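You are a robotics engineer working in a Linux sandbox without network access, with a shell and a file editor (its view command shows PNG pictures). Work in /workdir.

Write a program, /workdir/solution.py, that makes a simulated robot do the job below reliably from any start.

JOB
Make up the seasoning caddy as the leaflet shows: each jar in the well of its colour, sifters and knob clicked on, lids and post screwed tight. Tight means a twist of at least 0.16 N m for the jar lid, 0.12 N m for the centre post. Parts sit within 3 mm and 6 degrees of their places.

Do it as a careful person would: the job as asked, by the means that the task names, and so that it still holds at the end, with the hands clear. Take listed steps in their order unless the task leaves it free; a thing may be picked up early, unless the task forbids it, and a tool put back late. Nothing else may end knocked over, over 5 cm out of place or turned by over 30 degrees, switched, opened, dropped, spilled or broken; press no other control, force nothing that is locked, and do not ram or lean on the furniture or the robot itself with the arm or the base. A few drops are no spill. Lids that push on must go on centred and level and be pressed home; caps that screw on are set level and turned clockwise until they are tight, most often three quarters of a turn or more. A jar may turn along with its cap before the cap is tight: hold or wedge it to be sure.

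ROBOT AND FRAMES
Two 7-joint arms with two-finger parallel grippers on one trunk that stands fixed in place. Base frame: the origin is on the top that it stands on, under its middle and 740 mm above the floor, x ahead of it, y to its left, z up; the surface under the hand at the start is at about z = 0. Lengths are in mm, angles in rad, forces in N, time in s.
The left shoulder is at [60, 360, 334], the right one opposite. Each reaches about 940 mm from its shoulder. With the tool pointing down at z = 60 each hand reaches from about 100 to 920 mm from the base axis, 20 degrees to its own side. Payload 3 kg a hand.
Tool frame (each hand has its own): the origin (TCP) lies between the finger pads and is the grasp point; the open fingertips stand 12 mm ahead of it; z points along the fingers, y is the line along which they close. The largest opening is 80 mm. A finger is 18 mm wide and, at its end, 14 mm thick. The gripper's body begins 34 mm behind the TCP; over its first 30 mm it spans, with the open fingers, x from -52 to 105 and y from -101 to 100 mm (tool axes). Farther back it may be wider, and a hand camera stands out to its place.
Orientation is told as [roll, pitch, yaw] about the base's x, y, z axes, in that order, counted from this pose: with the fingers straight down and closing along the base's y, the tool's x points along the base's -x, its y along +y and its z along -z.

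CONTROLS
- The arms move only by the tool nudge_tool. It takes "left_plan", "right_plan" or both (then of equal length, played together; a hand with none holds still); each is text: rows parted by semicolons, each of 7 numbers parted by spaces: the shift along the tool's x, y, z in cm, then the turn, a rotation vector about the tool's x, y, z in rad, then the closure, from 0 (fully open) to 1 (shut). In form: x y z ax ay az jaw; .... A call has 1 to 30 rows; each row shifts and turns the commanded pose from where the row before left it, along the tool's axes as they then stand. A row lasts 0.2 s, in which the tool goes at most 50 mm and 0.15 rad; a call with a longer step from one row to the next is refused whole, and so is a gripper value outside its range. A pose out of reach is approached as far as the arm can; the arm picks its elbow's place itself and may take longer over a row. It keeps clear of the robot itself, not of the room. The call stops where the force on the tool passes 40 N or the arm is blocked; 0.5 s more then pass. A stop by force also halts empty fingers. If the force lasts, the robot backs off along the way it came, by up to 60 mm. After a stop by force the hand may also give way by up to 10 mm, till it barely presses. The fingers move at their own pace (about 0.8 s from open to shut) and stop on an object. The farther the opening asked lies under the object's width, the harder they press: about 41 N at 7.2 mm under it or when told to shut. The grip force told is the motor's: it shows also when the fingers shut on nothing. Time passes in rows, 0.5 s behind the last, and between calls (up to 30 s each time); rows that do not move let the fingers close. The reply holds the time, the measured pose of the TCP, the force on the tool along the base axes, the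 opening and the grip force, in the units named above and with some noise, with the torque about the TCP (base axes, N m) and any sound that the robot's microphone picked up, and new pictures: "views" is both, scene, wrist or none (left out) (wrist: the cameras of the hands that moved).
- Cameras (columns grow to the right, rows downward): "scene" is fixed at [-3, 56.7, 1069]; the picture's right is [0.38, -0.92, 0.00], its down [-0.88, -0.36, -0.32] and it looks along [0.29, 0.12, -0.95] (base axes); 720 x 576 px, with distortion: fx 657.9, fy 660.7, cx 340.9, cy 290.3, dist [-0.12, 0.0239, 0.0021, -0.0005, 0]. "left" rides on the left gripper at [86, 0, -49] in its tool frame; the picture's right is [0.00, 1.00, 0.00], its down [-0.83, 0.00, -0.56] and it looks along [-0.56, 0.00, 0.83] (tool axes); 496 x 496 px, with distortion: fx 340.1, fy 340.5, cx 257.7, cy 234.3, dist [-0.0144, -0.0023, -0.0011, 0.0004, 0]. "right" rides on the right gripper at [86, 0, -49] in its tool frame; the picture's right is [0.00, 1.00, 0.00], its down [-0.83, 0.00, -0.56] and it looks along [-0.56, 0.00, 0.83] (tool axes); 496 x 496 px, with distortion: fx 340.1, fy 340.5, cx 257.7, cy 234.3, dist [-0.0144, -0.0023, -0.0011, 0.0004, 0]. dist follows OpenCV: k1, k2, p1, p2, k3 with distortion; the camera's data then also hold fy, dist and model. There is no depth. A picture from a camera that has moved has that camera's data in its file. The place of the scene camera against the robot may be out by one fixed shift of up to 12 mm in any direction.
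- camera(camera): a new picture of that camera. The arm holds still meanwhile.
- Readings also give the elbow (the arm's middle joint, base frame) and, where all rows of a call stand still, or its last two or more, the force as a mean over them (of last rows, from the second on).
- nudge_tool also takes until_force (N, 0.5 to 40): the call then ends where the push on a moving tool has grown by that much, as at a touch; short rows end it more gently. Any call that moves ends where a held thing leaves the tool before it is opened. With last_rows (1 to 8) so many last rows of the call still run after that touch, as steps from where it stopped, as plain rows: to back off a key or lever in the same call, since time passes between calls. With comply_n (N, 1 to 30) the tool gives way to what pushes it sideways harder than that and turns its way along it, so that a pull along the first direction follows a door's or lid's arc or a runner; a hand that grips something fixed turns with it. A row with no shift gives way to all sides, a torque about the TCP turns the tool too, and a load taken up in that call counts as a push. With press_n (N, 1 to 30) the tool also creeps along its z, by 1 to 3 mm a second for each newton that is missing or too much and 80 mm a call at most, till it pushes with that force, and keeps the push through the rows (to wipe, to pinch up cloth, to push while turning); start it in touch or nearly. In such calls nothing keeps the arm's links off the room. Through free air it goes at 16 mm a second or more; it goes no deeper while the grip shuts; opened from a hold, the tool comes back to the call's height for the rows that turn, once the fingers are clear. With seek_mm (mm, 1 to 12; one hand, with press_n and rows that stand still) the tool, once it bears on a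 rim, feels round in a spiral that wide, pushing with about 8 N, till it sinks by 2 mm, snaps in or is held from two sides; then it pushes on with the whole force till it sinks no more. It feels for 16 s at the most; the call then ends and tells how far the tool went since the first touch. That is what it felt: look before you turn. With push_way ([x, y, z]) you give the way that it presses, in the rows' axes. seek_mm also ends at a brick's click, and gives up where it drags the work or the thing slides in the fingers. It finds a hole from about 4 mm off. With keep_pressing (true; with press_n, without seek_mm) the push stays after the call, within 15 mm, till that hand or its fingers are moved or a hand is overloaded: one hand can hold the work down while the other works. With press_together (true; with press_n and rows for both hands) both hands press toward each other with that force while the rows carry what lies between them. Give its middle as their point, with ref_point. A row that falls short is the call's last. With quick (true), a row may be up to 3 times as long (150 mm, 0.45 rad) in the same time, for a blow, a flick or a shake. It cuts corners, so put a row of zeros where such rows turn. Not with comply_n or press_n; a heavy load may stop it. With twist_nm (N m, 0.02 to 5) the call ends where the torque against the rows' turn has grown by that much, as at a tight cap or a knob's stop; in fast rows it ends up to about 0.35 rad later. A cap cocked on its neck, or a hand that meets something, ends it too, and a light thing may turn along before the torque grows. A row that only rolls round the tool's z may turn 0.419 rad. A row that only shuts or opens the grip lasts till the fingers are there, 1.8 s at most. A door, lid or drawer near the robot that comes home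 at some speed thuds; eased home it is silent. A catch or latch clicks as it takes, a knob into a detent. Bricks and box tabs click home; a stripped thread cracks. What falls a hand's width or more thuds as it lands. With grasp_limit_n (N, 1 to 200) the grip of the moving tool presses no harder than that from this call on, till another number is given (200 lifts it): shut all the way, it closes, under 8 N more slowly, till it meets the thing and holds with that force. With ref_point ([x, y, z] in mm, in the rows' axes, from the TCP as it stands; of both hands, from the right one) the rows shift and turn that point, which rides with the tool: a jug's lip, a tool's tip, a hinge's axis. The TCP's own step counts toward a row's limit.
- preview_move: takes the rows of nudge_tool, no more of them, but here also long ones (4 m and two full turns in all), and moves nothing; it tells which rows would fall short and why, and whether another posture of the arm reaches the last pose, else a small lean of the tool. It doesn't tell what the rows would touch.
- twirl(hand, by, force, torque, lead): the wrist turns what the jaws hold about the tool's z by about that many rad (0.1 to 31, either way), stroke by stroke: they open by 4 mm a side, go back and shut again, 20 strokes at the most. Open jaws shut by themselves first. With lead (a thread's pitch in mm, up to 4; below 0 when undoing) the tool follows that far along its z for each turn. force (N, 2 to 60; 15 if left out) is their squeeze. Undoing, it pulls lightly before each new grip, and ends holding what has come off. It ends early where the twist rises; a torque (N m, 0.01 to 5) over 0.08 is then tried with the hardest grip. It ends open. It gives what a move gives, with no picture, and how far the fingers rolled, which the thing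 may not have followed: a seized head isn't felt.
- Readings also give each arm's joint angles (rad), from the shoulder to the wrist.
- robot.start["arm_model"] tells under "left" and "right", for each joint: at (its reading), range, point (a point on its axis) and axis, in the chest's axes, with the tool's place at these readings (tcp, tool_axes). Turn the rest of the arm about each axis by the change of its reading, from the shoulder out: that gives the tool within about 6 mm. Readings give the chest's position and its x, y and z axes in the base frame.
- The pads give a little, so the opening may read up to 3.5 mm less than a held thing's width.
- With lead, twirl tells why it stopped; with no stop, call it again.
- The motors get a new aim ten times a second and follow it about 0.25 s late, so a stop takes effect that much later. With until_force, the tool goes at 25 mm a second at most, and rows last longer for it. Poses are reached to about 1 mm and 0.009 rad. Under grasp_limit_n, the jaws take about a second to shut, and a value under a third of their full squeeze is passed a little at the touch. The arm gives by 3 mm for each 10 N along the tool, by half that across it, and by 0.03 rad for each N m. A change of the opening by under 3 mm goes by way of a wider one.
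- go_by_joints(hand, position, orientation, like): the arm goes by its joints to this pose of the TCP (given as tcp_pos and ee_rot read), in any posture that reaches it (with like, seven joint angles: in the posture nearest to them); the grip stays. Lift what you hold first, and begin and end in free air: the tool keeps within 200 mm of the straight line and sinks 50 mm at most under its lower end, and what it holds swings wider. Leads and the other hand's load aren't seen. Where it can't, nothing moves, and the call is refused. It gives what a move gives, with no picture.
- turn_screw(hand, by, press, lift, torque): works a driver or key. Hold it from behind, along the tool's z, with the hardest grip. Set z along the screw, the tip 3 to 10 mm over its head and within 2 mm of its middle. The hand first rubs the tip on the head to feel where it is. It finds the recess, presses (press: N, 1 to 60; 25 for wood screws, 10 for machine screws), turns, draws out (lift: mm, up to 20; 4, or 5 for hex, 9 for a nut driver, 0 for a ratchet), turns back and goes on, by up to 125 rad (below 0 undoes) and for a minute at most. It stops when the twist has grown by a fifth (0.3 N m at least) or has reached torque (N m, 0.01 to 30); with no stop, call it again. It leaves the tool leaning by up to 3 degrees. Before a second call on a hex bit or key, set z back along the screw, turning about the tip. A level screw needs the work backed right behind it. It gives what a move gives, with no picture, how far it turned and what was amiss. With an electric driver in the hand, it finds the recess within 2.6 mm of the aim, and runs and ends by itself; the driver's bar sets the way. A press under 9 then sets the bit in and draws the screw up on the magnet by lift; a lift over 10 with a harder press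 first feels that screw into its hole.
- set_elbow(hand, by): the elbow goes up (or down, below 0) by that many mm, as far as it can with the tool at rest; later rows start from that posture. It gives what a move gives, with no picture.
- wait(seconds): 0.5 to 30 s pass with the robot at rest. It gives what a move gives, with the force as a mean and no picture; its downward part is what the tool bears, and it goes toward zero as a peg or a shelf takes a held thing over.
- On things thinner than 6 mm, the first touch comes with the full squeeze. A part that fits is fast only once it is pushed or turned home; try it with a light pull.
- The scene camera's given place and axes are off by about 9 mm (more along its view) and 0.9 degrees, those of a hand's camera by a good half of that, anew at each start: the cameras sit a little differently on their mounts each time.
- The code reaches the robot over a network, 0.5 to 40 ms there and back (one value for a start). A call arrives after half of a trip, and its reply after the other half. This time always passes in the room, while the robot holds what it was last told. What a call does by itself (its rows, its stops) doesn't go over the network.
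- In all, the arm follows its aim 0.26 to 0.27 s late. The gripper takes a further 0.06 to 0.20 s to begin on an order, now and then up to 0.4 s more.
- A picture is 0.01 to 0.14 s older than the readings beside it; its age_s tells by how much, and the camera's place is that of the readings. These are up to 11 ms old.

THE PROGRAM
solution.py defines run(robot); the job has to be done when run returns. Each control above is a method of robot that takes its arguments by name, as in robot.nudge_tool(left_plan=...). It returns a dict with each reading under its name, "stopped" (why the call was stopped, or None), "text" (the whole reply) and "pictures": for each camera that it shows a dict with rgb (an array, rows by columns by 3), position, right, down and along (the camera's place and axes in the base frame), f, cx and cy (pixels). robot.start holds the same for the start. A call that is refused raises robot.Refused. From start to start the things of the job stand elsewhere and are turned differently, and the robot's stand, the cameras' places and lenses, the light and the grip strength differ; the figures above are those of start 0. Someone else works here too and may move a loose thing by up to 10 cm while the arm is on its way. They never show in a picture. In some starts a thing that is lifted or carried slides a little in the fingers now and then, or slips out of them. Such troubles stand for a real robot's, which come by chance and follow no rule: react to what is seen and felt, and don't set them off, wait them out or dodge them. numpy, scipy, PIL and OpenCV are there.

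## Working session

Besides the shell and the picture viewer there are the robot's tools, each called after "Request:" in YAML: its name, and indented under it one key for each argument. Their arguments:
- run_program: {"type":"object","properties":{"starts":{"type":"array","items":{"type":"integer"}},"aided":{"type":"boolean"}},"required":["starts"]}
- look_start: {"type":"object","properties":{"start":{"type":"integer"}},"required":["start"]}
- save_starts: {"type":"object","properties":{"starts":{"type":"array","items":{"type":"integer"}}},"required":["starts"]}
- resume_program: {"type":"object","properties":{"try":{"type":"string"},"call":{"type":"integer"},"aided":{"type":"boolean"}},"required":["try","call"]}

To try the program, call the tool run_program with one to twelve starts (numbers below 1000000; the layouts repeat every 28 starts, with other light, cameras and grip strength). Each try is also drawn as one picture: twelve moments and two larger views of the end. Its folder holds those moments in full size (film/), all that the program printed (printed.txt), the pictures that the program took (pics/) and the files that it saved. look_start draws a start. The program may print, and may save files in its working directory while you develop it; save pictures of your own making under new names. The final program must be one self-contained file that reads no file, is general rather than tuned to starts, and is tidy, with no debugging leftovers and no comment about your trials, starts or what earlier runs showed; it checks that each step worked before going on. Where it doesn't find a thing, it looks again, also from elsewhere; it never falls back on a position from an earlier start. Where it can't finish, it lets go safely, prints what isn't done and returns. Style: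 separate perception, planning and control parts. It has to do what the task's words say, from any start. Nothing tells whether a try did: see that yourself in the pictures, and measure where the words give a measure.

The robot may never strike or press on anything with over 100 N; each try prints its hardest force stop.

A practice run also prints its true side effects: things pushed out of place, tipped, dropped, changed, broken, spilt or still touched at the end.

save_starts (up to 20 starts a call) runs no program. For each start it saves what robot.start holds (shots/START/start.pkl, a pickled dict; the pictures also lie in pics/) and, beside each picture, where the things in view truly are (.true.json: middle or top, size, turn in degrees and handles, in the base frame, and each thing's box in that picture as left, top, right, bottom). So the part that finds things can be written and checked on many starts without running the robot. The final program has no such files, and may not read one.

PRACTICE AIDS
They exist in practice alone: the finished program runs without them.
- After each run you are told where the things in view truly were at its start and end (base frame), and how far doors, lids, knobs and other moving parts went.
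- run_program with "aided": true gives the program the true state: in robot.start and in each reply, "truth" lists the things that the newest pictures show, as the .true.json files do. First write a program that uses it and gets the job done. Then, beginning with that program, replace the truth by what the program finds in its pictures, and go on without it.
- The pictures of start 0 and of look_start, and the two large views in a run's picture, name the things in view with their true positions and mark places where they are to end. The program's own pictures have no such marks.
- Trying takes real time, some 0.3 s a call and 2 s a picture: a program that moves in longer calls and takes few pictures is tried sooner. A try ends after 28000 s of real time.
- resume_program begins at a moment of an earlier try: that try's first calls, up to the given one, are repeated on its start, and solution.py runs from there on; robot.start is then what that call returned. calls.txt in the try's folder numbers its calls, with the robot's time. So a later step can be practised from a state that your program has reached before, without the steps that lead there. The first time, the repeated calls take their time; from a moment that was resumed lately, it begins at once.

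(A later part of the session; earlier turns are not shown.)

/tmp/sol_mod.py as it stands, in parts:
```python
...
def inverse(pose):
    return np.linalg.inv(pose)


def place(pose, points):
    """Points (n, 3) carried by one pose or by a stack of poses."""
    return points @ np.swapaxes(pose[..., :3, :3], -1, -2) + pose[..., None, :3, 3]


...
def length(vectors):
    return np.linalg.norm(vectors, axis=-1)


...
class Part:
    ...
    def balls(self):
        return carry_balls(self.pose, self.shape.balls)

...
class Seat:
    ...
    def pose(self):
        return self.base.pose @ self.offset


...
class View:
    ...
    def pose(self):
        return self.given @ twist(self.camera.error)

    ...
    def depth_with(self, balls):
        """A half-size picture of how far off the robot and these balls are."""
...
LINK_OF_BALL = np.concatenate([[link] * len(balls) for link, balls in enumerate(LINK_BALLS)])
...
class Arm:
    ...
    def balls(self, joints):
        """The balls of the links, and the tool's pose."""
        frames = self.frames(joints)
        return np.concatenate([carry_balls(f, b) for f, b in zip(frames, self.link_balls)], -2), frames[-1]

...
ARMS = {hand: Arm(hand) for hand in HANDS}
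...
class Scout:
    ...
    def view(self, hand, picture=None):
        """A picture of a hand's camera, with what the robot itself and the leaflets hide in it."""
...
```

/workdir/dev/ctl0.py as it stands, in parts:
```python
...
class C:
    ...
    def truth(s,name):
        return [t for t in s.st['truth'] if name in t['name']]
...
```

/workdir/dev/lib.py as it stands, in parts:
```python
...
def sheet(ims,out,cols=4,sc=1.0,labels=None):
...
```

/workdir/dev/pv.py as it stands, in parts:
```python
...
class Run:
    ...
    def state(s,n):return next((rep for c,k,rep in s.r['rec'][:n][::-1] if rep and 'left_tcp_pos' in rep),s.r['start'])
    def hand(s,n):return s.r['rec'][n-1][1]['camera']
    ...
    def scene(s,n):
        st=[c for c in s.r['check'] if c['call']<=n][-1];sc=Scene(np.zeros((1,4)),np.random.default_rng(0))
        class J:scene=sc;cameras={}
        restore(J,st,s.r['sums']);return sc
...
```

```bash
cd /workdir; cat dev/tail.py dev/hooks.py; for r in 44 39 35 42 30 33 38 40 54; do echo "== $r"; grep Setback runs/031_start$r/printed.txt | uniq -c | cut -c1-150; done
```

```text
# ---------------------------------------------------------------- development only
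import pickle, time, traceback, os, sys
np.set_printoptions(precision=1, suppress=True, linewidth=200)
CFG = {}
exec(open('/workdir/dev/cfg.py').read(), CFG)
_LOG, _REC, _CHECK, _TRUTH, _N = open('log.txt', 'w'), [], [], {}, [0]
_NAME = {'paprika jar': 'red jar', 'turmeric jar': 'yellow jar', 'oregano jar': 'green jar', 'garlic jar': 'purple jar',
         'pepper jar': 'blue jar', 'sifter': 'sifter', 'jar lid': 'lid', 'centre post': 'post', 'carrying knob': 'knob',
         'caddy base': 'caddy'}
_LAST = {'truth': [], 'job': None, 'time': 0}
def log(*a):
    print(*a, file=_LOG, flush=True)
def vs_truth(name, pose):
    mid = place(pose, UP[None] * SHAPES[name].height / 2)[0]
    c = [t for t in _LAST['truth'] if _NAME.get(t['name']) == name]
    if not c:
        return ''
    t = min(c, key=lambda t: length(mid - t['centre']))
    return f"err {mid - t['centre']} tilt {np.degrees(lean(pose)):.0f}:{t['tilt']}"
_call0 = Rig._call
def _call(self, control, **k):
    t = time.process_time() - _LAST.get('cpu', 0)
    try:
        r = _call0(self, control, **k)
    except Trouble as e:
        _N[0] += 1
        log(f'  #{_N[0]} {control} {e}'[:300], np.round(k.get('like', 0), 2).tolist())
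        _REC.append((control, k, None))
        raise
    _N[0] += 1
    _LAST['cpu'] = time.process_time()
    if 'truth' in r:
        _LAST['truth'] = r['truth']
    _REC.append((control, k, {**r, 'pictures': {h: {a: b for a, b in p.items() if a != 'rgb'} for h, p in (r.get('pictures') or {}).items()}}))
    h = k.get('hand') or k.get('camera') or ('left' if 'left_plan' in k else 'right')
    if control == 'camera':
        log(f'  #{_N[0]} camera {h} cpu {t:.1f}')
    else:
        s = self.state
        opt = {a: b for a, b in k.items() if a not in ('left_plan', 'right_plan', 'hand', 'position', 'orientation', 'like')}
        rows = k.get(h + '_plan', '').count(';') + 1 if control == 'nudge_tool' else ''
        extra = [l.replace('the force on the tool ', 'force ').replace(' by as much as was asked', '')[:90] for l in r['text'].split('\n') if not l.startswith(('time', 'left_', 'right_', 'chest', 'pictures', 'truth', 'head pan', 'stops so far')) and 'joints allow' not in l and l.strip()]
        log(f"  #{_N[0]} {s['time']} {control[:5]}{rows} {h[0]} {opt or ''} p={s[h + '_tcp_pos']} e={np.round(s[h + '_ee_rot'], 2).tolist()} F={s[h + '_contact_force']} T={s[h + '_torque']} op={s[h + '_opening']} cpu {t:.1f}", *extra)
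    return r
Rig._call = _call
def _wrap(cls, name, before=None, after=None):
    f = getattr(cls, name) if cls else globals()[name]
    def g(*a, **k):
        if before:
            m = before(*a, **k)
            if m: log(m)
        r = f(*a, **k)
        if after:
            m = after(r, *a, **k)
            if m: log(m)
        return r
    setattr(cls, name, g) if cls else globals().__setitem__(name, g)
_grades = []
_wrap(None, 'grade', after=lambda r, *a, **k: _grades.append(round(float(r), 2)))
def _state(job):
    s = job.scene
    return dict(call=_N[0], parts=[(p.name, p.pose, s.parts.index(p.base) if p.base else None) for p in s.parts], leaflets=np.float32(s.leaflets),
                clutter=np.float32(s.clutter), walls=s.walls, near_walls=s.near_walls, cams={h: (c.mount, c.error, c.cast) for h, c in job.cameras.items()},
                parked=set(job.parked), rest=dict(job.planner.rest), jaw=dict(job.rig.jaw), joints={h: job.rig.joints(h) for h in HANDS})
def restore(job, st, sums):
    s = job.scene
    s.parts = [Part(n, p) for n, p, _ in st['parts']]
    for p, (_, _, b) in zip(s.parts, st['parts']):
        p.base = None if b is None else s.parts[b]
    s.leaflets, s.clutter, s.walls, s.near_walls = st['leaflets'], st['clutter'], st['walls'], st['near_walls']
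    s.table.sums = sums
    s.floor = s.table.heights()
    for h, c in job.cameras.items():
        c.mount, c.error, c.cast = st['cams'][h]
    job.parked, job.planner.rest, job.cruise = set(st['parked']), dict(st['rest']), CRUISE
def _check(job, kind):
    _CHECK.append(_state(job))
    return f'ADVANCE {kind} at call {_N[0]}'
_wrap(Job, 'advance', before=_check)
exec(open('/workdir/dev/hooks.py').read())
_run0 = run
_init0 = Job.__init__
def _init(self, robot):
    _LAST['job'] = self
    _init0(self, robot)
Job.__init__ = _init
def run(robot):
    _LAST['truth'] = robot.start.get('truth', [])
    start0 = robot.start
    if CFG.get('resume'):
        folder, call = CFG['resume']
        old = pickle.load(open(f'/workdir/runs/{folder}/rec.pkl', 'rb'))
        st = [c for c in old['check'] if c['call'] == call][-1]
        _N[0] = call
        assert all(abs(np.array(robot.start[h + '_joint angles']) - st['joints'][h]).max() < 0.05 for h in HANDS if h + '_joint angles' in robot.start), 'cfg does not match'
        if robot.start.get('truth') and 'caddy base' in [t['name'] for t in robot.start['truth']]:
            assert length(np.array(next(t['centre'] for t in robot.start['truth'] if t['name'] == 'caddy base'))[:2] - st['parts'][0][1][:2, 3]) < 30, 'cfg does not match'
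        robot.start = {**robot.start, 'pictures': pickle.load(open('/workdir/shots/0/start.pkl', 'rb'))['pictures']}
        def survey(job):
            restore(job, st, old['sums'])
            job.survey_views = []
        Job.survey = survey
    try:
        CFG['main'](globals(), robot) if CFG.get('main') else _run0(robot)
    except Exception:
        traceback.print_exc(limit=-4, file=sys.stdout)
        traceback.print_exc(file=_LOG)
    finally:
        job = _LAST['job']
        _CHECK.append(_state(job))
        pickle.dump(dict(rec=_REC, check=_CHECK, sums=np.float32(job.scene.table.sums),
                         start={**start0, 'pictures': {h: {a: b for a, b in p.items() if a != 'rgb'} for h, p in (start0.get('pictures') or {}).items()}}), open('rec.pkl', 'wb'))
        _LOG.close()
        print('t', job.rig.state['time'], 'calls', _N[0], 'cpu', round(time.process_time()))
_wrap(Scene, 'confirm', before=lambda s, p, v: _grades.clear() or _LAST.__setitem__('before', p.middle),
      after=lambda r, s, p, v: f"CONFIRM {p.name} {r} grades {_grades} moved {p.middle - _LAST['before']} at {p.middle} {vs_truth(p.name, p.pose)}")
_sup = []
_wrap(None, 'fit_edges', after=lambda r, *a, **k: _sup.append(round(float(max(r.values(), default=0)), 2)))
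_wrap(None, 'held_pose', before=lambda *a: _sup.clear(), after=lambda r, name, pose, view, tool, *a: f"HELD {name} support {_sup[:1]} best {max(_sup)} change {untwist(r @ inverse(pose)) * [1, 1, 1, 57, 57, 57]} given {vs_truth(name, tool @ pose)} seen {vs_truth(name, tool @ r)}")
_wrap(Scene, 'find', after=lambda r, s, name, *a: f"FIND {name} {[p.middle.round().tolist() for p in r]}")
_wrap(Job, 'carry_out', before=lambda j, m: f"MOVE {m.part.name} {m.pick.hand} from {m.part.middle} to {'seat' if m.seat else 'table' if m.puts else 'hand'} {m.puts and m.puts[0].pose[:3, 3]} cost {m.cost:.1f}")
_wrap(Job, 'recover', before=lambda j, t: f"RECOVER {t}")
_wrap(Fitter, 'lower', after=lambda r, s, pose, *a: f"LOWERED to {s.load_offset(pose)}")
_wrap(Fitter, 'stroke', after=lambda r, s, hand, part, *a, **k: f"STROKE {part.name} {r} turned {part.turned:.2f}")
_wrap(Scout, 'survey', after=lambda r, j: print('lacking', {n: j.scene.lacking(n) for n in NEEDED if j.scene.lacking(n)}))
== 44
      2 Setback: the left arm fell short of its aim
      1 Setback: the lid is not where it was
      1 Setback: the knob is not where it was
== 39
      2 Setback: there is no way for the right arm
      1 Setback: the red jar is not where it was
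      1 Setback: the yellow jar is not where it was
      2 Setback: the sifter is not where it was
      1 Setback: the sifter lies otherwise than it seemed from afar
      1 Setback: the sifter is not where it was
== 35
      1 Setback: there is no way for the left arm
      1 Setback: the lid lies otherwise than it seemed from afar
== 42
      1 Setback: the blue jar is not where it was
      4 Setback: there is no way for the left arm
      1 Setback: the fingers met something on their way to the lid
      4 Setback: the lid is not where it was
== 30
      1 Setback: the yellow jar has shifted in the fingers
      1 Setback: the red jar does not go on
      1 Setback: the sifter is not where it was
      1 Setback: the lid slipped out of the fingers
      1 Setback: the knob is not where it was
== 33
      1 Setback: the sifter is not where it was
      1 Setback: the right hand cannot turn the lid on from there
== 38
      1 Setback: the lid is not where it was
      1 Setback: the post is not where it was
== 40
== 54
      1 Setback: the yellow jar is not where it was
```

```bash
cd /workdir; export OMP_NUM_THREADS=1 OPENBLAS_NUM_THREADS=1; grep "CONFIRM red" runs/031_start52/log.txt | cut -c1-140; n=$(grep -n "RECOVER the left arm fell" runs/031_start44/log.txt | head -1 | cut -d: -f1); sed -n "$((n-8)),$((n+34))p" runs/031_start44/log.txt | cut -c1-200 | sed 's/, .push_way[^}]*//'; cat > dev/t1.py <<'E'
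from dev.pv import *
from dev.why import top
R=Run('031_start52');ns=[n for n in R.file if n>160]
for n in ns:print(n,[(t['centre'],t['yaw'],t['tilt']) for t in R.truth(n,'red jar')])
sc=R.scene(160);print([(p.name,p.pose[:3,2]) for p in sc.parts if p.name=='red jar'],sc.walls)
sheet([np.uint8(255*(R.view(n).rgb/255)**.6) for n in ns[:1]+ns[2:3]+ns[5:6]+ns[-1:]]+[top(sc)[...,::-1][:,:496],top(sc)[...,::-1][:,496:992]],'/tmp/a.jpg',3,0.9)
E
python -m dev.t1
```

```text
CONFIRM red jar True grades [0.42, 0.42, 0.72, 0.66] moved [-0. -0. -0.] at [126.8 496.5  21.9] err [ 0.8 -0.5 -0.1] tilt 90:90
CONFIRM red jar True grades [0.42, 0.42, 0.67, 0.61] moved [-0.1  0.2  0. ] at [126.7 496.6  21.9] err [ 6.7  0.6 -0.1] tilt 90:90
CONFIRM red jar True grades [0.42, 0.42, 0.72, 0.68] moved [0.5 0.9 0. ] at [127.2 497.6  21.9] err [17.2  7.6 -0.1] tilt 90:90
CONFIRM red jar True grades [0.42, 0.42, 0.42, 0.42] moved [ 0. -0.  0.] at [127.2 497.6  21.9] err [26.2 12.6 -0.1] tilt 90:90
CONFIRM red jar True grades [0.42, 0.42, 0.42, 0.42] moved [-0. -0.  0.] at [127.2 497.6  21.9] err [31.2 17.6 -0.1] tilt 90:90
CONFIRM red jar True grades [0.42, 0.42, 0.42, 0.42] moved [0. 0. 0.] at [127.2 497.6  21.9] err [31.2 17.6 -0.1] tilt 90:90
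CONFIRM red jar True grades [0.42, 0.42, 0.42, 0.42] moved [0. 0. 0.] at [127.2 497.6  21.9] err [31.2 17.6 -0.1] tilt 90:90
CONFIRM red jar True grades [0.42, 0.42, 0.42, 0.42] moved [0. 0. 0.] at [127.2 497.6  21.9] err [31.2 17.6 -0.1] tilt 90:90
CONFIRM red jar True grades [0.42, 0.42, 0.42, 0.42] moved [0. 0. 0.] at [127.2 497.6  21.9] err [31.2 17.6 -0.1] tilt 90:90
CONFIRM red jar True grades [0.42, 0.42, 0.42, 0.42] moved [0. 0. 0.] at [127.2 497.6  21.9] err [31.2 17.6 -0.1] tilt 90:90
CONFIRM red jar True grades [0.42, 0.42, 0.42, 0.42] moved [0. 0. 0.] at [127.2 497.6  21.9] err [32.2 17.6 -0.1] tilt 90:90
CONFIRM red jar True grades [0.42, 0.42, 0.42, 0.42] moved [0. 0. 0.] at [127.2 497.6  21.9] err [32.2 17.6 -0.1] tilt 90:90
CONFIRM red jar True grades [0.42, 0.42, 0.42, 0.42] moved [0. 0. 0.] at [127.2 497.6  21.9] err [32.2 17.6 -0.1] tilt 90:90
CONFIRM red jar True grades [0.42, 0.42, 0.42, 0.42] moved [0. 0. 0.] at [127.2 497.6  21.9] err [32.2 17.6 -0.1] tilt 90:90
CONFIRM red jar True grades [0.42, 0.42, 0.42, 0.42] moved [0. 0. 0.] at [127.2 497.6  21.9] err [32.2 16.6 -0.1] tilt 90:90
CONFIRM red jar True grades [0.42, 0.42, 0.42, 0.42] moved [0. 0. 0.] at [127.2 497.6  21.9] err [33.2 16.6 -0.1] tilt 90:90
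  #428 932.3 go_by l  p=[199.1, 22.0, 175.0] e=[-0.31, 0.61, -0.81] F=[0.5, 0.7, 0.1] T=[0.02, 0.04, 0.0] op=0.0 cpu 0.5
  #429 933.5 go_by l  p=[137.2, -6.7, 78.7] e=[0.01, 0.8, -0.39] F=[0.9, -0.3, 0.1] T=[0.01, 0.0, -0.03] op=0.0 cpu 0.0
  #430 camera left cpu 0.0
CONFIRM lid True grades [0.8, 0.7, 0.61, 0.59] moved [-0.1  0.4 -0. ] at [99.4  9.9 10.3] err [ 0.4 -0.1 -0.7] tilt 0:0
  #431 937.2 nudge15 l {'until_force': 5} p=[102.5, 9.3, 40.1] e=[-0.01, 0.8, -0.4] F=[0.4, -0.2, 0.4] T=[-0.02, 0.02, 0.0] op=0.0 cpu 0.1
  #432 938.0 go_by l  p=[101.4, 9.2, 40.0] e=[0.0, 0.8, -0.39] F=[0.0, -0.6, -0.4] T=[-0.01, -0.01, 0.0] op=0.0 cpu 0.0
  #433 939.4 nudge8 l {'until_force': 3} p=[102.1, 9.3, 36.0] e=[0.0, 0.8, -0.39] F=[0.1, -0.1, 0.4] T=[0.01, -0.02, 0.0] op=0.0 cpu 0.0 stopped in row 5 (left hand): force changed; the commanded pose
  #434 943.7 nudge19 l {'press_n': 6} p=[176.4, 9.9, 25.3] e=[0.0, 0.8, -0.39] F=[-0.8, -0.8, -0.4] T=[-0.01, 0.0, -0.01] 
RECOVER the left arm fell short of its aim
ADVANCE lid at call 434
  #435 974.7 go_by l  p=[137.5, -6.2, 78.5] e=[0.0, 0.8, -0.39] F=[-1.2, -0.2, 0.0] T=[0.02, 0.01, 0.03] op=0.0 cpu 31.5
  #436 camera left cpu 0.0
CONFIRM lid True grades [0.43, 0.51, 0.25, 0.21] moved [-0.6  4.8  0. ] at [98.8 14.6 10.3] err [-0.2 -0.4 -0.7] tilt 0:0
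  #437 978.8 nudge16 l {'until_force': 5} p=[100.2, 14.6, 40.5] e=[0.0, 0.8, -0.39] F=[-0.1, -0.4, -0.3] T=[0.0, 0.01, 0.01] op=0.0 cpu 0.1
  #438 979.5 go_by l  p=[101.1, 13.9, 40.7] e=[0.0, 0.8, -0.39] F=[0.3, 0.0, -0.3] T=[0.0, -0.01, -0.02] op=0.0 cpu 0.0
  #439 981.0 nudge9 l {'until_force': 3} p=[101.2, 14.0, 36.1] e=[0.0, 0.8, -0.39] F=[-0.5, 0.2, 2.0] T=[0.0, 0.0, 0.01] op=0.0 cpu 0.0 stopped in row 5 (left hand): force changed; the commanded pose 
  #440 985.3 nudge19 l {'press_n': 6} p=[175.2, 13.7, 22.3] e=[0.0, 0.8, -0.39] F=[0.7, -1.0, -0.6] T=[-0.01, -0.01, 0.0] 
RECOVER the left arm fell short of its aim
ADVANCE lid at call 440
  #441 1016.3 go_by l  p=[137.0, -0.9, 78.8] e=[0.0, 0.8, -0.39] F=[0.3, -0.1, -0.1] T=[-0.06, -0.04, 0.0] op=0.0 cpu 46.0
  #442 camera left cpu 0.0
CONFIRM lid False grades [-0.14, -0.11] moved [0. 0. 0.] at [98.8 14.6 10.3] err [-9.2  0.6 -0.7] tilt 0:0
RECOVER the lid is not where it was
ADVANCE lid at call 442
  #443 1019.3 go_by l  p=[138.7, -25.7, 150.9] e=[0.0, 0.6, -0.78] F=[0.4, 0.2, 0.3] T=[-0.01, -0.02, 0.0] op=0.0 cpu 1.9
  #444 camera left cpu 0.0
  #445 1021.2 go_by l  p=[220.1, 14.2, 95.4] e=[-0.01, 1.2, -0.01] F=[0.0, -0.7, 0.2] T=[-0.01, 0.03, 0.02] op=0.0 cpu 0.3
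  #446 camera left cpu 0.0
FIND lid [[108.0, 14.0, 10.0]]
ADVANCE lid at call 446
MOVE lid right from [108.5  14.2  10.3] to table [244.  16.   8.] cost 13.8
  #447 1029.8 nudge1 r  p=[119.7, -694.9, 470.1] e=[-0.0, 0.0, -1.4] F=[0.1, 0.0, -0.3] T=[-0.03, 0.04, 0.0] op=60.6 cpu 7.3
  #448 1031.2 go_by l  p=[219.5, 13.9, 165.6] e=[-0.01, 1.2, -0.01] F=[-0.5, -0.4, 0.1] T=[-0.04, 0.03, -0.02] op=0.0 cpu 0.4
  #449 1033.8 go_by l  p=[436.7, 407.9, 311.9] e=[-0.23, 0.58, 0.54] F=[-0.2, -0.3, -0.4] T=[-0.02, 0.0, -0.04] op=0.0 cpu 0.0
  #450 1036.2 go_by l  p=[118.2, 694.6, 470.2] e=[-0.0, -0.0, 1.4] F=[-0.3, -0.2, 0.7] T=[0.03, 0.03, 0.0] op=0.0 cpu 0.0
  #451 1041.9 go_by r  p=[511.4, -204.7, 214.9] e=[-0.31, 0.22, 1.02] F=[0.3, 0.5, -0.1] T=[0.01, -0.01, -0.01] op=60.6 cpu 3.2
  #452 1044.0 go_by r  p=[183.8, 167.3, 222.8] e=[-0.52, -0.58, 2.91] F=[-0.3, 0.2, -0.5] T=[0.03, 0.0, -0.05] op=60.6 cpu 0.0
  #453 1045.5 go_by r  p=[138.9, 11.2, 65.1] e=[-0.0, -0.45, 3.07] F=[0.5, -0.3, -0.6] T=[-0.03, 0.01, 0.02] op=60.6 cpu 0.0
  #454 camera right cpu 0.0
CONFIRM lid True grades [0.37, 0.37, 0.63, 0.58] moved [-0.3 -0.   0. ] at [108.2  14.2  10.4] err [ 0.2  0.2 -0.6] tilt 0:0
  #455 1049.1 nudge15 r {'until_force': 5} p=[114.1, 14.2, 16.0] e=[0.0, -0.45, 3.06] F=[0.1, -0.7, 0.1] T=[0.02, 0.02, -0.03] op=60.6 cpu 0.1
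  #456 1050.8 nudge1 r  p=[114.1, 14.2, 15.9] e=[0.0, -0.45, 3.06] F=[-0.2, -0.4, 0.1] T=[0.0, 0.0, 0.0] op=45.8 cpu 0.0
  #457 camera right cpu 0.0
164 [([126.0, 497.0, 22.0], 154.0, 90)]
171 [([120.0, 496.0, 22.0], 180.0, 90)]
178 [([110.0, 490.0, 22.0], 127.0, 90)]
186 [([101.0, 485.0, 22.0], 161.0, 90)]
194 [([96.0, 480.0, 22.0], -163.0, 90)]
202 [([96.0, 480.0, 22.0], 164.0, 90)]
210 [([96.0, 480.0, 22.0], 164.0, 90)]
217 [([96.0, 480.0, 22.0], 165.0, 90)]
224 [([96.0, 480.0, 22.0], 165.0, 90)]
233 [([96.0, 480.0, 22.0], 165.0, 90)]
241 [([95.0, 480.0, 22.0], 165.0, 90)]
248 [([95.0, 480.0, 22.0], 165.0, 90)]
255 [([95.0, 480.0, 22.0], 165.0, 90)]
262 [([95.0, 480.0, 22.0], 165.0, 90)]
269 [([95.0, 481.0, 22.0], 165.0, 90)]
276 [([94.0, 481.0, 22.0], 165.0, 90)]
[('red jar', array([-0.95,  0.32,  0.  ]))] [  780.   840. -1300.]
```

View /tmp/a.jpg

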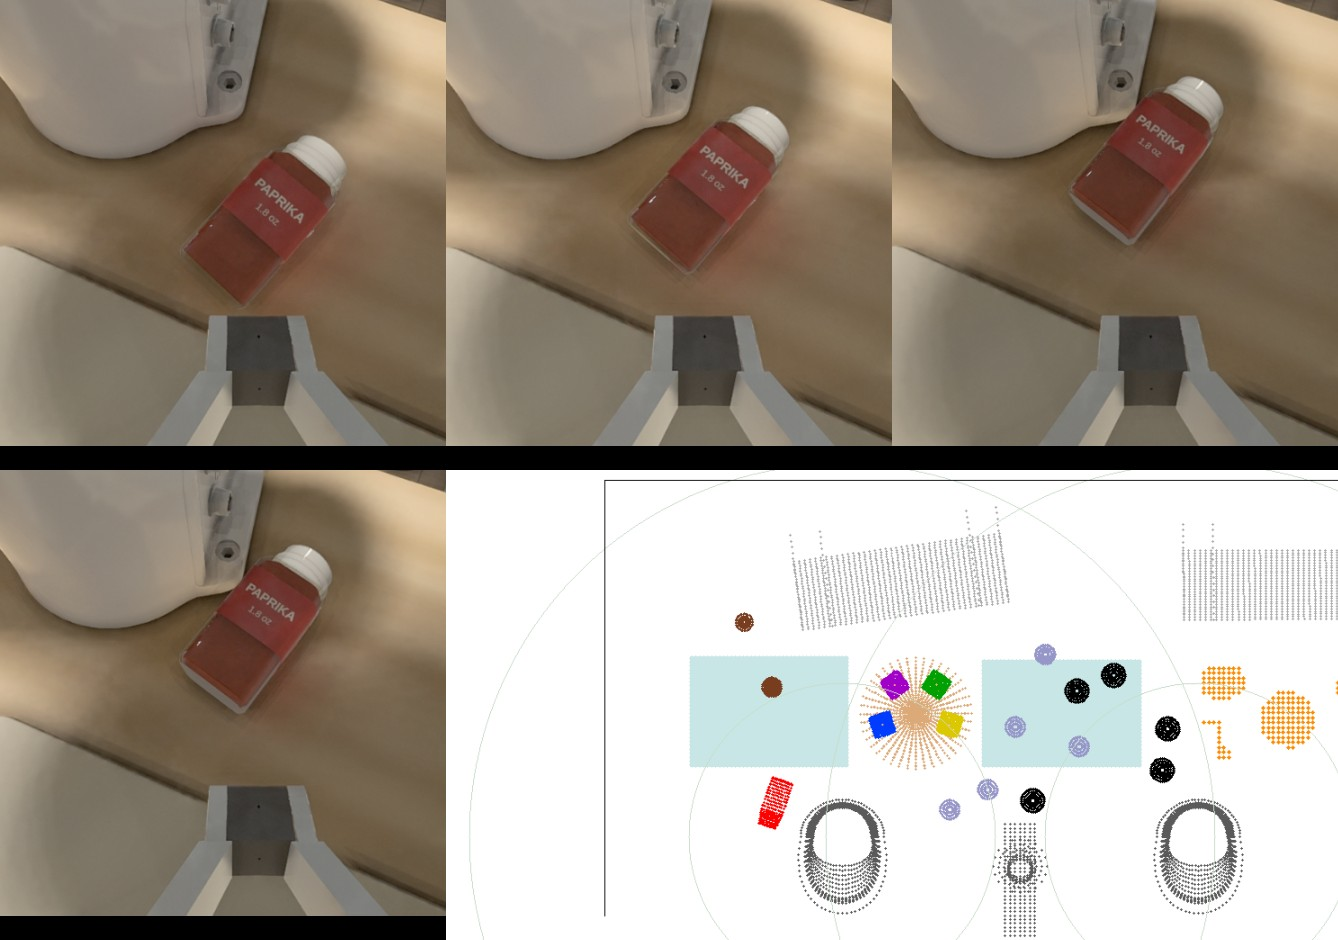

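```bash
cd /workdir; export OMP_NUM_THREADS=1 OPENBLAS_NUM_THREADS=1; cat runs/029_start27/printed.txt runs/030_start27/printed.txt | cut -c1-200; grep -h "press_n\|CONFIRM" runs/029_start27/log.txt runs/030_start27/log.txt | sed 's/, .push_way[^}]*//' | cut -c1-170 | head -40; grep -l "press_n': 6" runs/031*/log.txt
```

```text
Setback: the post is not where it was
Setback: no post can be brought to its place
Setback: no post can be brought to its place
Setback: no post can be brought to its place
Setback: no post can be brought to its place
Setback: no post can be brought to its place
Setback: no post can be brought to its place
Setback: no post can be brought to its place
Setback: no post can be brought to its place
Setback: no post can be brought to its place
Setback: no post can be brought to its place
Setback: no post can be brought to its place
Setback: no post can be brought to its place
Setback: no post can be brought to its place
Setback: no post can be brought to its place
Setback: no post can be brought to its place
Stopped: the post step was given up
Not fitted: 1 x post, 1 x knob
t 1351.3 calls 625 cpu 570
Setback: the post cannot be brought to its place
Setback: the post cannot be brought to its place
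Setback: the post cannot be brought to its place
Setback: the post cannot be brought to its place
Stopped: the post step was given up
Not fitted: 1 x post, 1 x knob
t 1586.4 calls 662 cpu 429
CONFIRM post False grades [-0.32] moved [0. 0. 0.] at [292.8 824.4  13.6] err [22.8  6.4 -0.4] tilt 92:93
CONFIRM post True grades [0.71] moved [ 1.5 -0.1  3.4] at [270.5 817.4  17.2] err [ 0.5 -0.6  3.2] tilt 92:93
CONFIRM post True grades [0.7, 0.69, 0.49] moved [ 0.  -0.   0.1] at [254.6 824.4  13.2] err [-0.4  0.4 -0.8] tilt 92:93
runs/031_start30/log.txt
runs/031_start38/log.txt
runs/031_start39/log.txt
runs/031_start42/log.txt
runs/031_start44/log.txt
runs/031_start47/log.txt
runs/031_start52/log.txt
```

```bash
cd /workdir; for r in 30 38 39 42 47; do echo "== $r"; grep -B4 -A6 "press_n': 6" runs/031_start$r/log.txt | grep "press_n\|CONFIRM\|FIND\|RECOVER\|until_force': 3" | sed 's/, .push_way[^}]*//' | cut -c1-150; done; grep -c "until_force': 12" runs/031*/log.txt
```

```text
== 30
CONFIRM lid True grades [0.42, 0.42, 0.76, 0.76] moved [-0.3 -0.1  0. ] at [ 133.9 -259.6   10.3] err [-0.1 -0.6 -0.7] tilt 0:0
  #500 1022.1 nudge8 r {'until_force': 3} p=[137.8, -255.7, 35.3] e=[-0.01, 1.0, 0.78] F=[0.7, 0.0, 0.9] T=[0.01, 0.0, -0.01] op=0.0 cpu 0.0 stopped i
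  #501 1028.1 nudge27 r {'press_n': 6} p=[176.6, -160.7, 27.1] e=[-0.01, 0.99, 0.78] F=[-0.5, -2.6, 5.4] T=[0.27, -0.23, -0.08] op=0.0 cpu 0.0
== 38
CONFIRM red jar True grades [0.58, 0.59, 0.65, 0.6] moved [0.2 0.  0. ] at [461.2 558.2  21.9] err [-0.8  0.2 -0.1] tilt 90:90
  #179 346.6 nudge9 l {'until_force': 3} p=[444.9, 574.1, 58.4] e=[-0.0, 0.3, -0.01] F=[0.1, -0.1, -0.3] T=[-0.01, 0.03, 0.0] op=0.0 cpu 0.0 stopped i
  #180 350.4 nudge16 l {'press_n': 6} p=[422.5, 630.2, 58.3] e=[-0.0, 0.3, -0.01] F=[0.9, -1.9, 5.1] T=[0.01, -0.06, -0.01] op=0.0 cpu 0.0
== 39
CONFIRM yellow jar True grades [0.42, 0.42, 0.56, 0.52] moved [-0.3  0.1  0. ] at [200.4 421.4  21.9] err [-0.6 -0.6 -0.1] tilt 90:90
  #178 381.3 nudge8 l {'until_force': 3} p=[209.3, 403.1, 51.7] e=[0.01, 0.8, 0.4] F=[0.1, 0.3, 0.4] T=[-0.02, 0.01, -0.01] op=0.1 cpu 0.0
  #179 387.3 nudge27 l {'press_n': 6} p=[314.2, 402.4, 46.2] e=[0.01, 0.8, 0.4] F=[-1.9, -0.5, 6.0] T=[0.1, -0.06, 0.02] op=0.1 cpu 0.0
== 42
CONFIRM sifter True grades [0.42, 0.42, 0.63, 0.62] moved [ 0.2 -0.1  0. ] at [122.9 241.4   4.3] err [-0.1 -0.6 -0.7] tilt 0:0
  #333 633.0 nudge8 l {'until_force': 3} p=[125.3, 235.6, 23.3] e=[-0.0, 1.0, -1.18] F=[1.2, -0.7, 0.6] T=[-0.02, -0.04, 0.0] op=0.0 cpu 0.0 stopped i
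  #334 637.3 nudge19 l {'press_n': 6} p=[178.2, 183.1, 20.6] e=[-0.0, 1.0, -1.18] F=[-0.5, 0.5, 1.6] T=[-0.09, -0.03, -0.02] op=0.0 cpu 0.0
FIND sifter [[128.0, 235.0, 4.0]]
== 47
CONFIRM green jar True grades [0.52, 0.49, 0.6, 0.54] moved [ 0.6 -0.4 -0.1] at [474.6 331.3  21.8] err [-0.4 -0.7 -0.2] tilt 90:90
  #224 493.0 nudge9 l {'until_force': 3} p=[485.0, 333.4, 58.5] e=[0.0, 0.3, 1.57] F=[1.1, 0.8, -0.6] T=[-0.02, 0.01, 0.01] op=0.0 cpu 0.0 stopped in 
  #225 496.7 nudge16 l {'press_n': 6} p=[528.1, 374.9, 58.4] e=[0.0, 0.3, 1.57] F=[-0.3, -0.3, 5.4] T=[-0.01, 0.0, -0.01] op=0.0 cpu 0.0
FIND green jar [[516.0, 372.0, 22.0]]
runs/031_start30/log.txt:0
runs/031_start33/log.txt:0
runs/031_start34/log.txt:0
runs/031_start35/log.txt:0
runs/031_start38/log.txt:0
runs/031_start39/log.txt:0
runs/031_start40/log.txt:0
runs/031_start42/log.txt:0
runs/031_start44/log.txt:0
runs/031_start47/log.txt:0
runs/031_start52/log.txt:0
runs/031_start54/log.txt:0
```

```bash
cd /workdir; ls -t dev/*.py | head -24 | tr '\n' ' '; grep -l shove dev/*.py; cat dev/dry.py | head -80; for r in 30 39; do grep -A8 "press_n': 6" runs/031_start$r/log.txt | grep "CONFIRM\|FIND\|RECOVER"; grep -A14 "press_n': 6" runs/031_start$r/log.txt | grep "CONFIRM\|FIND\|RECOVER"; done
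```

```text
dev/t1.py dev/e1.py dev/dry.py dev/c7.py dev/c6.py dev/cfg.py dev/tail.py dev/c4.py dev/hooks.py dev/c5.py dev/ed.py dev/c3.py dev/c2.py dev/c1.py dev/why.py dev/x6.py dev/x5.py dev/x4.py dev/reach.py dev/bench.py dev/p0.py dev/pv.py dev/cf.py dev/re.py dev/c6.py
dev/dry.py
# offline dry run of planner + job on dataset scenes, with an ideal fake robot
import dev.lib as L
from dev.rec import *
SC=pickle.load(open('/workdir/dev/scenes.pkl','rb'))
import traceback
class Fake:
    class Refused(Exception):pass
    def __init__(s,start):
        s.q={h:np.array(start[h+'_joint angles']) for h in HANDS};s.op={h:80. for h in HANDS};s.t=0;s.turned=0;s.calls=0;s.job=None;s.tops={}
        s.start={**start,**s.reply()}
    def reply(s,**k):
        r={'stopped':None,'time':s.t}
        for h in HANDS:
            T=ARMS[h].tool(s.q[h]);r[h+'_tcp_pos']=T[:3,3];r[h+'_ee_rot']=angles_of(T);r[h+'_joint angles']=s.q[h];r[h+'_opening']=s.op[h];r[h+'_torque']=[0,0,0]
        s.calls+=1
        return {**r,**k}
    def go_by_joints(s,hand,position,orientation,like):
        p=ARMS[hand].follow(np.array(like),[pose_from_reading(position,orientation)]*2)
        if len(p)<2:raise s.Refused('ik')
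        if s.job and s.job.load:s.tops.setdefault(id(s.job.load),[s.job.load]).append(ARMS[hand].tool(np.linspace(s.q[hand],p[-1],6))[:,2,3].max())
        s.t+=1+abs(p[-1]-s.q[hand]).max()*1.5;s.q[hand]=p[-1];return s.reply()
    def wait(s,seconds):return s.reply()
    def nudge_tool(s,left_plan=None,right_plan=None,**k):
        h='left' if left_plan else 'right';rows=np.array([r.split() for r in (left_plan or right_plan).split(';')],float)
        assert len(rows)<=30
        for r in rows:
            assert length(r[:3])<=5 and length(r[3:6])<=(0.419 if length(r[3:5])<1e-3 and length(r[:3])<1e-2 else 0.15),r
            T=ARMS[h].tool(s.q[h])@twist(r[:6]*[10,10,10,1,1,1]);p=ARMS[h].follow(s.q[h],[T]*2)
            if len(p)<2:print('   !! nudge out of reach',h,T[:3,3]);return s.reply()
            s.q[h]=p[-1];s.t+=.2
            s.op[h]=80*(1-r[6]) if r[6]<1 else WIDTH[s.kind]
            if 'twist_nm' in k:
                s.turned+=length(r[3:6])
                if s.turned>(7.7 if s.kind=='lid' else 19):s.turned=0;return s.reply(stopped='torque')
        s.t+=.5
        return s.reply(heard='snap' if 'until_force' in k else None)
class Dummy:
    fixed_depth=None
    def __init__(s,T):s.pose=T
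    def depth_with(s,b):return None
def patch():
    Scout.view=lambda s,hand,picture=None:Dummy(s.rig.tool(hand)@s.cameras[hand].mount)
    Scene.confirm=lambda s,p,v:True
    Scene.refind_caddy=lambda s,v,r:True
    L.held_pose=lambda name,pose,*a:pose
    def nosearch(s,name,around):
        if not isinstance(around,str):raise Unsafe('search '+name)
    Scout.search=nosearch
def dry(n,verbose=True,edit=None):
    start=pickle.load(open(f'/workdir/shots/{n}/start.pkl','rb'));R=Fake(start);patch()
    job=R.job=Job(R);restore(job,*SC[n]);job.cruise=CRUISE
    for p in job.scene.parts:p.sights=[]
    if edit:edit(job)
    job.park('left');job.park('right');out=[]
    co,mc=job.carry_out,job.move_caddy
    def carry(m):
        R.kind=m.part.kind;t=time.process_time()
        tl=lambda h:'' if not h else f"{np.degrees(np.arccos(min(1,-h.tool[2,2]))):.0f}"
        (out.append if verbose or m.cost>9 or not m.seat else len)(f"{m.part.name.replace(' jar','')}{'*'*(len(m.pick.exit)-1)}:{m.pick.hand[0]}{tl(m.pick)}>{tl(m.puts and m.puts[0])}{'' if m.seat else '(table)' if m.puts else '(hand)'}[{m.cost:.0f}]")
        co(m)
    def caddy(j,h,mo):
        R.kind='jar';e=untwist(inverse(job.scene.caddy.pose)@mo[-1]@job.scene.caddy.pose);out.append(f"CADDY {h.hand[0]} {length(e[:3]):.0f}mm {np.degrees(e[5]):.0f}deg");mc(j,h,mo)
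    sh=job.shove
    def shove(p,h):
        R.kind=p.kind;out.append(f"SHOVE {p.name} {h.hand[0]}{np.degrees(np.arccos(min(1,-h.tool[2,2]))):.0f} {h.exit[0].round()}");spot=sh(p,h);p.pose=shift(h.exit[0]*.88)@p.pose;job.scene.parts.append(p);return 'shoved'
    job.carry_out,job.move_caddy,job.shove=carry,caddy,shove
    t=time.process_time()
    try:
        for kind in STEPS:job.fit_all(kind)
    except Exception as e:
        traceback.print_exc(limit=-3) if not isinstance(e,Trouble) else print(e)
    job.withdraw();print('==',n,' '.join(out),f'| sim {R.t:.0f} calls {R.calls} cpu {time.process_time()-t:.0f}','tops',np.percentile([max(v[1:]) for v in R.tops.values()],[50,75,90,100]).round());job.report()
    return job
if __name__=='__main__':
    L.PATIENCE=2
    for n in map(int,sys.argv[1:]):dry(n,False)
FIND lid [[130.0, -250.0, 10.0]]
FIND lid [[130.0, -250.0, 10.0]]
FIND yellow jar [[315.0, 464.0, 22.0]]
FIND yellow jar [[315.0, 464.0, 22.0]]
CONFIRM yellow jar True grades [0.48, 0.4, 0.52, 0.51] moved [-0.  -0.1 -0. ] at [315.5 463.7  21.8] err [ 0.5 -0.3 -0.2] tilt 90:90
```

```bash
cd /workdir; export OMP_NUM_THREADS=1 OPENBLAS_NUM_THREADS=1; cat > dev/e1.py <<'E'
from dev.ed import sub
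sub('s2a_view','''                centre = (np.array([x, y]) / z * self.focal + self.centre) / 2
                size = self.focal[0] / 2 * radius / np.sqrt(z * z - radius * radius)
                stretch = length(centres[index]) / np.sqrt(z * z - radius * radius)
''','''                squared = z * z - radius * radius
                centre = (np.array([x, y]) * z / squared * self.focal + self.centre) / 2
                size, stretch = self.focal[0] / 2 * radius / np.sqrt(squared), np.sqrt(1 + (x * x + y * y) / squared)
''')
sub('s2a_view','found = total = 1e-6','found, total = 0.0, 1.0')
E
python -m dev.e1; cat > dev/t1.py <<'E'
from dev.pv import *
for f,ns in (('031_start52',[164]),('031_start30',[497,498]),('031_start39',[175,176]),('031_start42',[330,331])):
  R=Run(f)
  for n in ns:
    if n not in R.file:continue
    v=R.view(n);h=R.hand(n);st=R.state(n);links=ARMS[h].balls(np.array(st[h+'_joint angles']))[0][LINK_OF_BALL<4]
    print(f,n,np.isfinite(v.fixed_depth).mean(),(v.fixed_depth<100).mean(),(v.depth_with(links)<100).mean())
    c=place(inverse(v.pose),links[:,:3]);k=(c[:,2]>links[:,3]+5)&(c[:,2]<110);print(np.c_[c,links[:,3]][k])
E
python -m dev.t1; grep -n "ADVANCE" runs/031_start40/log.txt | sed -n 5,12p; grep -c refused runs/031_start40/log.txt; grep "^FIND" runs/031_start40/log.txt | head -9
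```

```text
031_start52 164 0.31762390929178563 0.12199803228980177 0.12199803228980177
[[ -80.39 -135.81   66.44   60.  ]]
031_start30 498 0.36455863615102985 0.09028886630860793 0.09028886630860793
[[ -19.16 -147.08   75.36   60.  ]]
031_start39 176 0.28357607135368784 0.12396574248802439 0.12396574248802439
[[  15.59 -161.5    69.14   60.  ]]
031_start42 330 0.3594619441621909 0.09872421412557862 0.09872421412557862
[[ -13.9  -163.57   70.55   60.  ]]
182:ADVANCE jar at call 145
204:ADVANCE jar at call 160
224:ADVANCE jar at call 174
249:ADVANCE sifter at call 192
271:ADVANCE sifter at call 207
293:ADVANCE sifter at call 222
318:ADVANCE sifter at call 240
345:ADVANCE sifter at call 261
2
FIND red jar [[409.0, 643.0, 56.0]]
FIND yellow jar [[71.0, 489.0, 48.0]]
FIND green jar [[162.0, 429.0, 48.0]]
FIND purple jar [[398.0, 472.0, 56.0]]
FIND blue jar [[257.0, 410.0, 56.0]]
FIND post [[391.0, 551.0, 76.0]]
FIND knob [[214.0, 671.0, 22.0]]
FIND lid [[60.0, -153.0, 10.0], [415.0, -291.0, 10.0], [140.0, -80.0, 10.0], [223.0, -75.0, 18.0], [135.0, 70.0, 10.0]]
FIND sifter [[367.0, 19.0, 12.0], [344.0, -66.0, 12.0], [486.0, -52.0, 4.0], [289.0, -289.0, 4.0], [197.0, -296.0, 4.0]]
```

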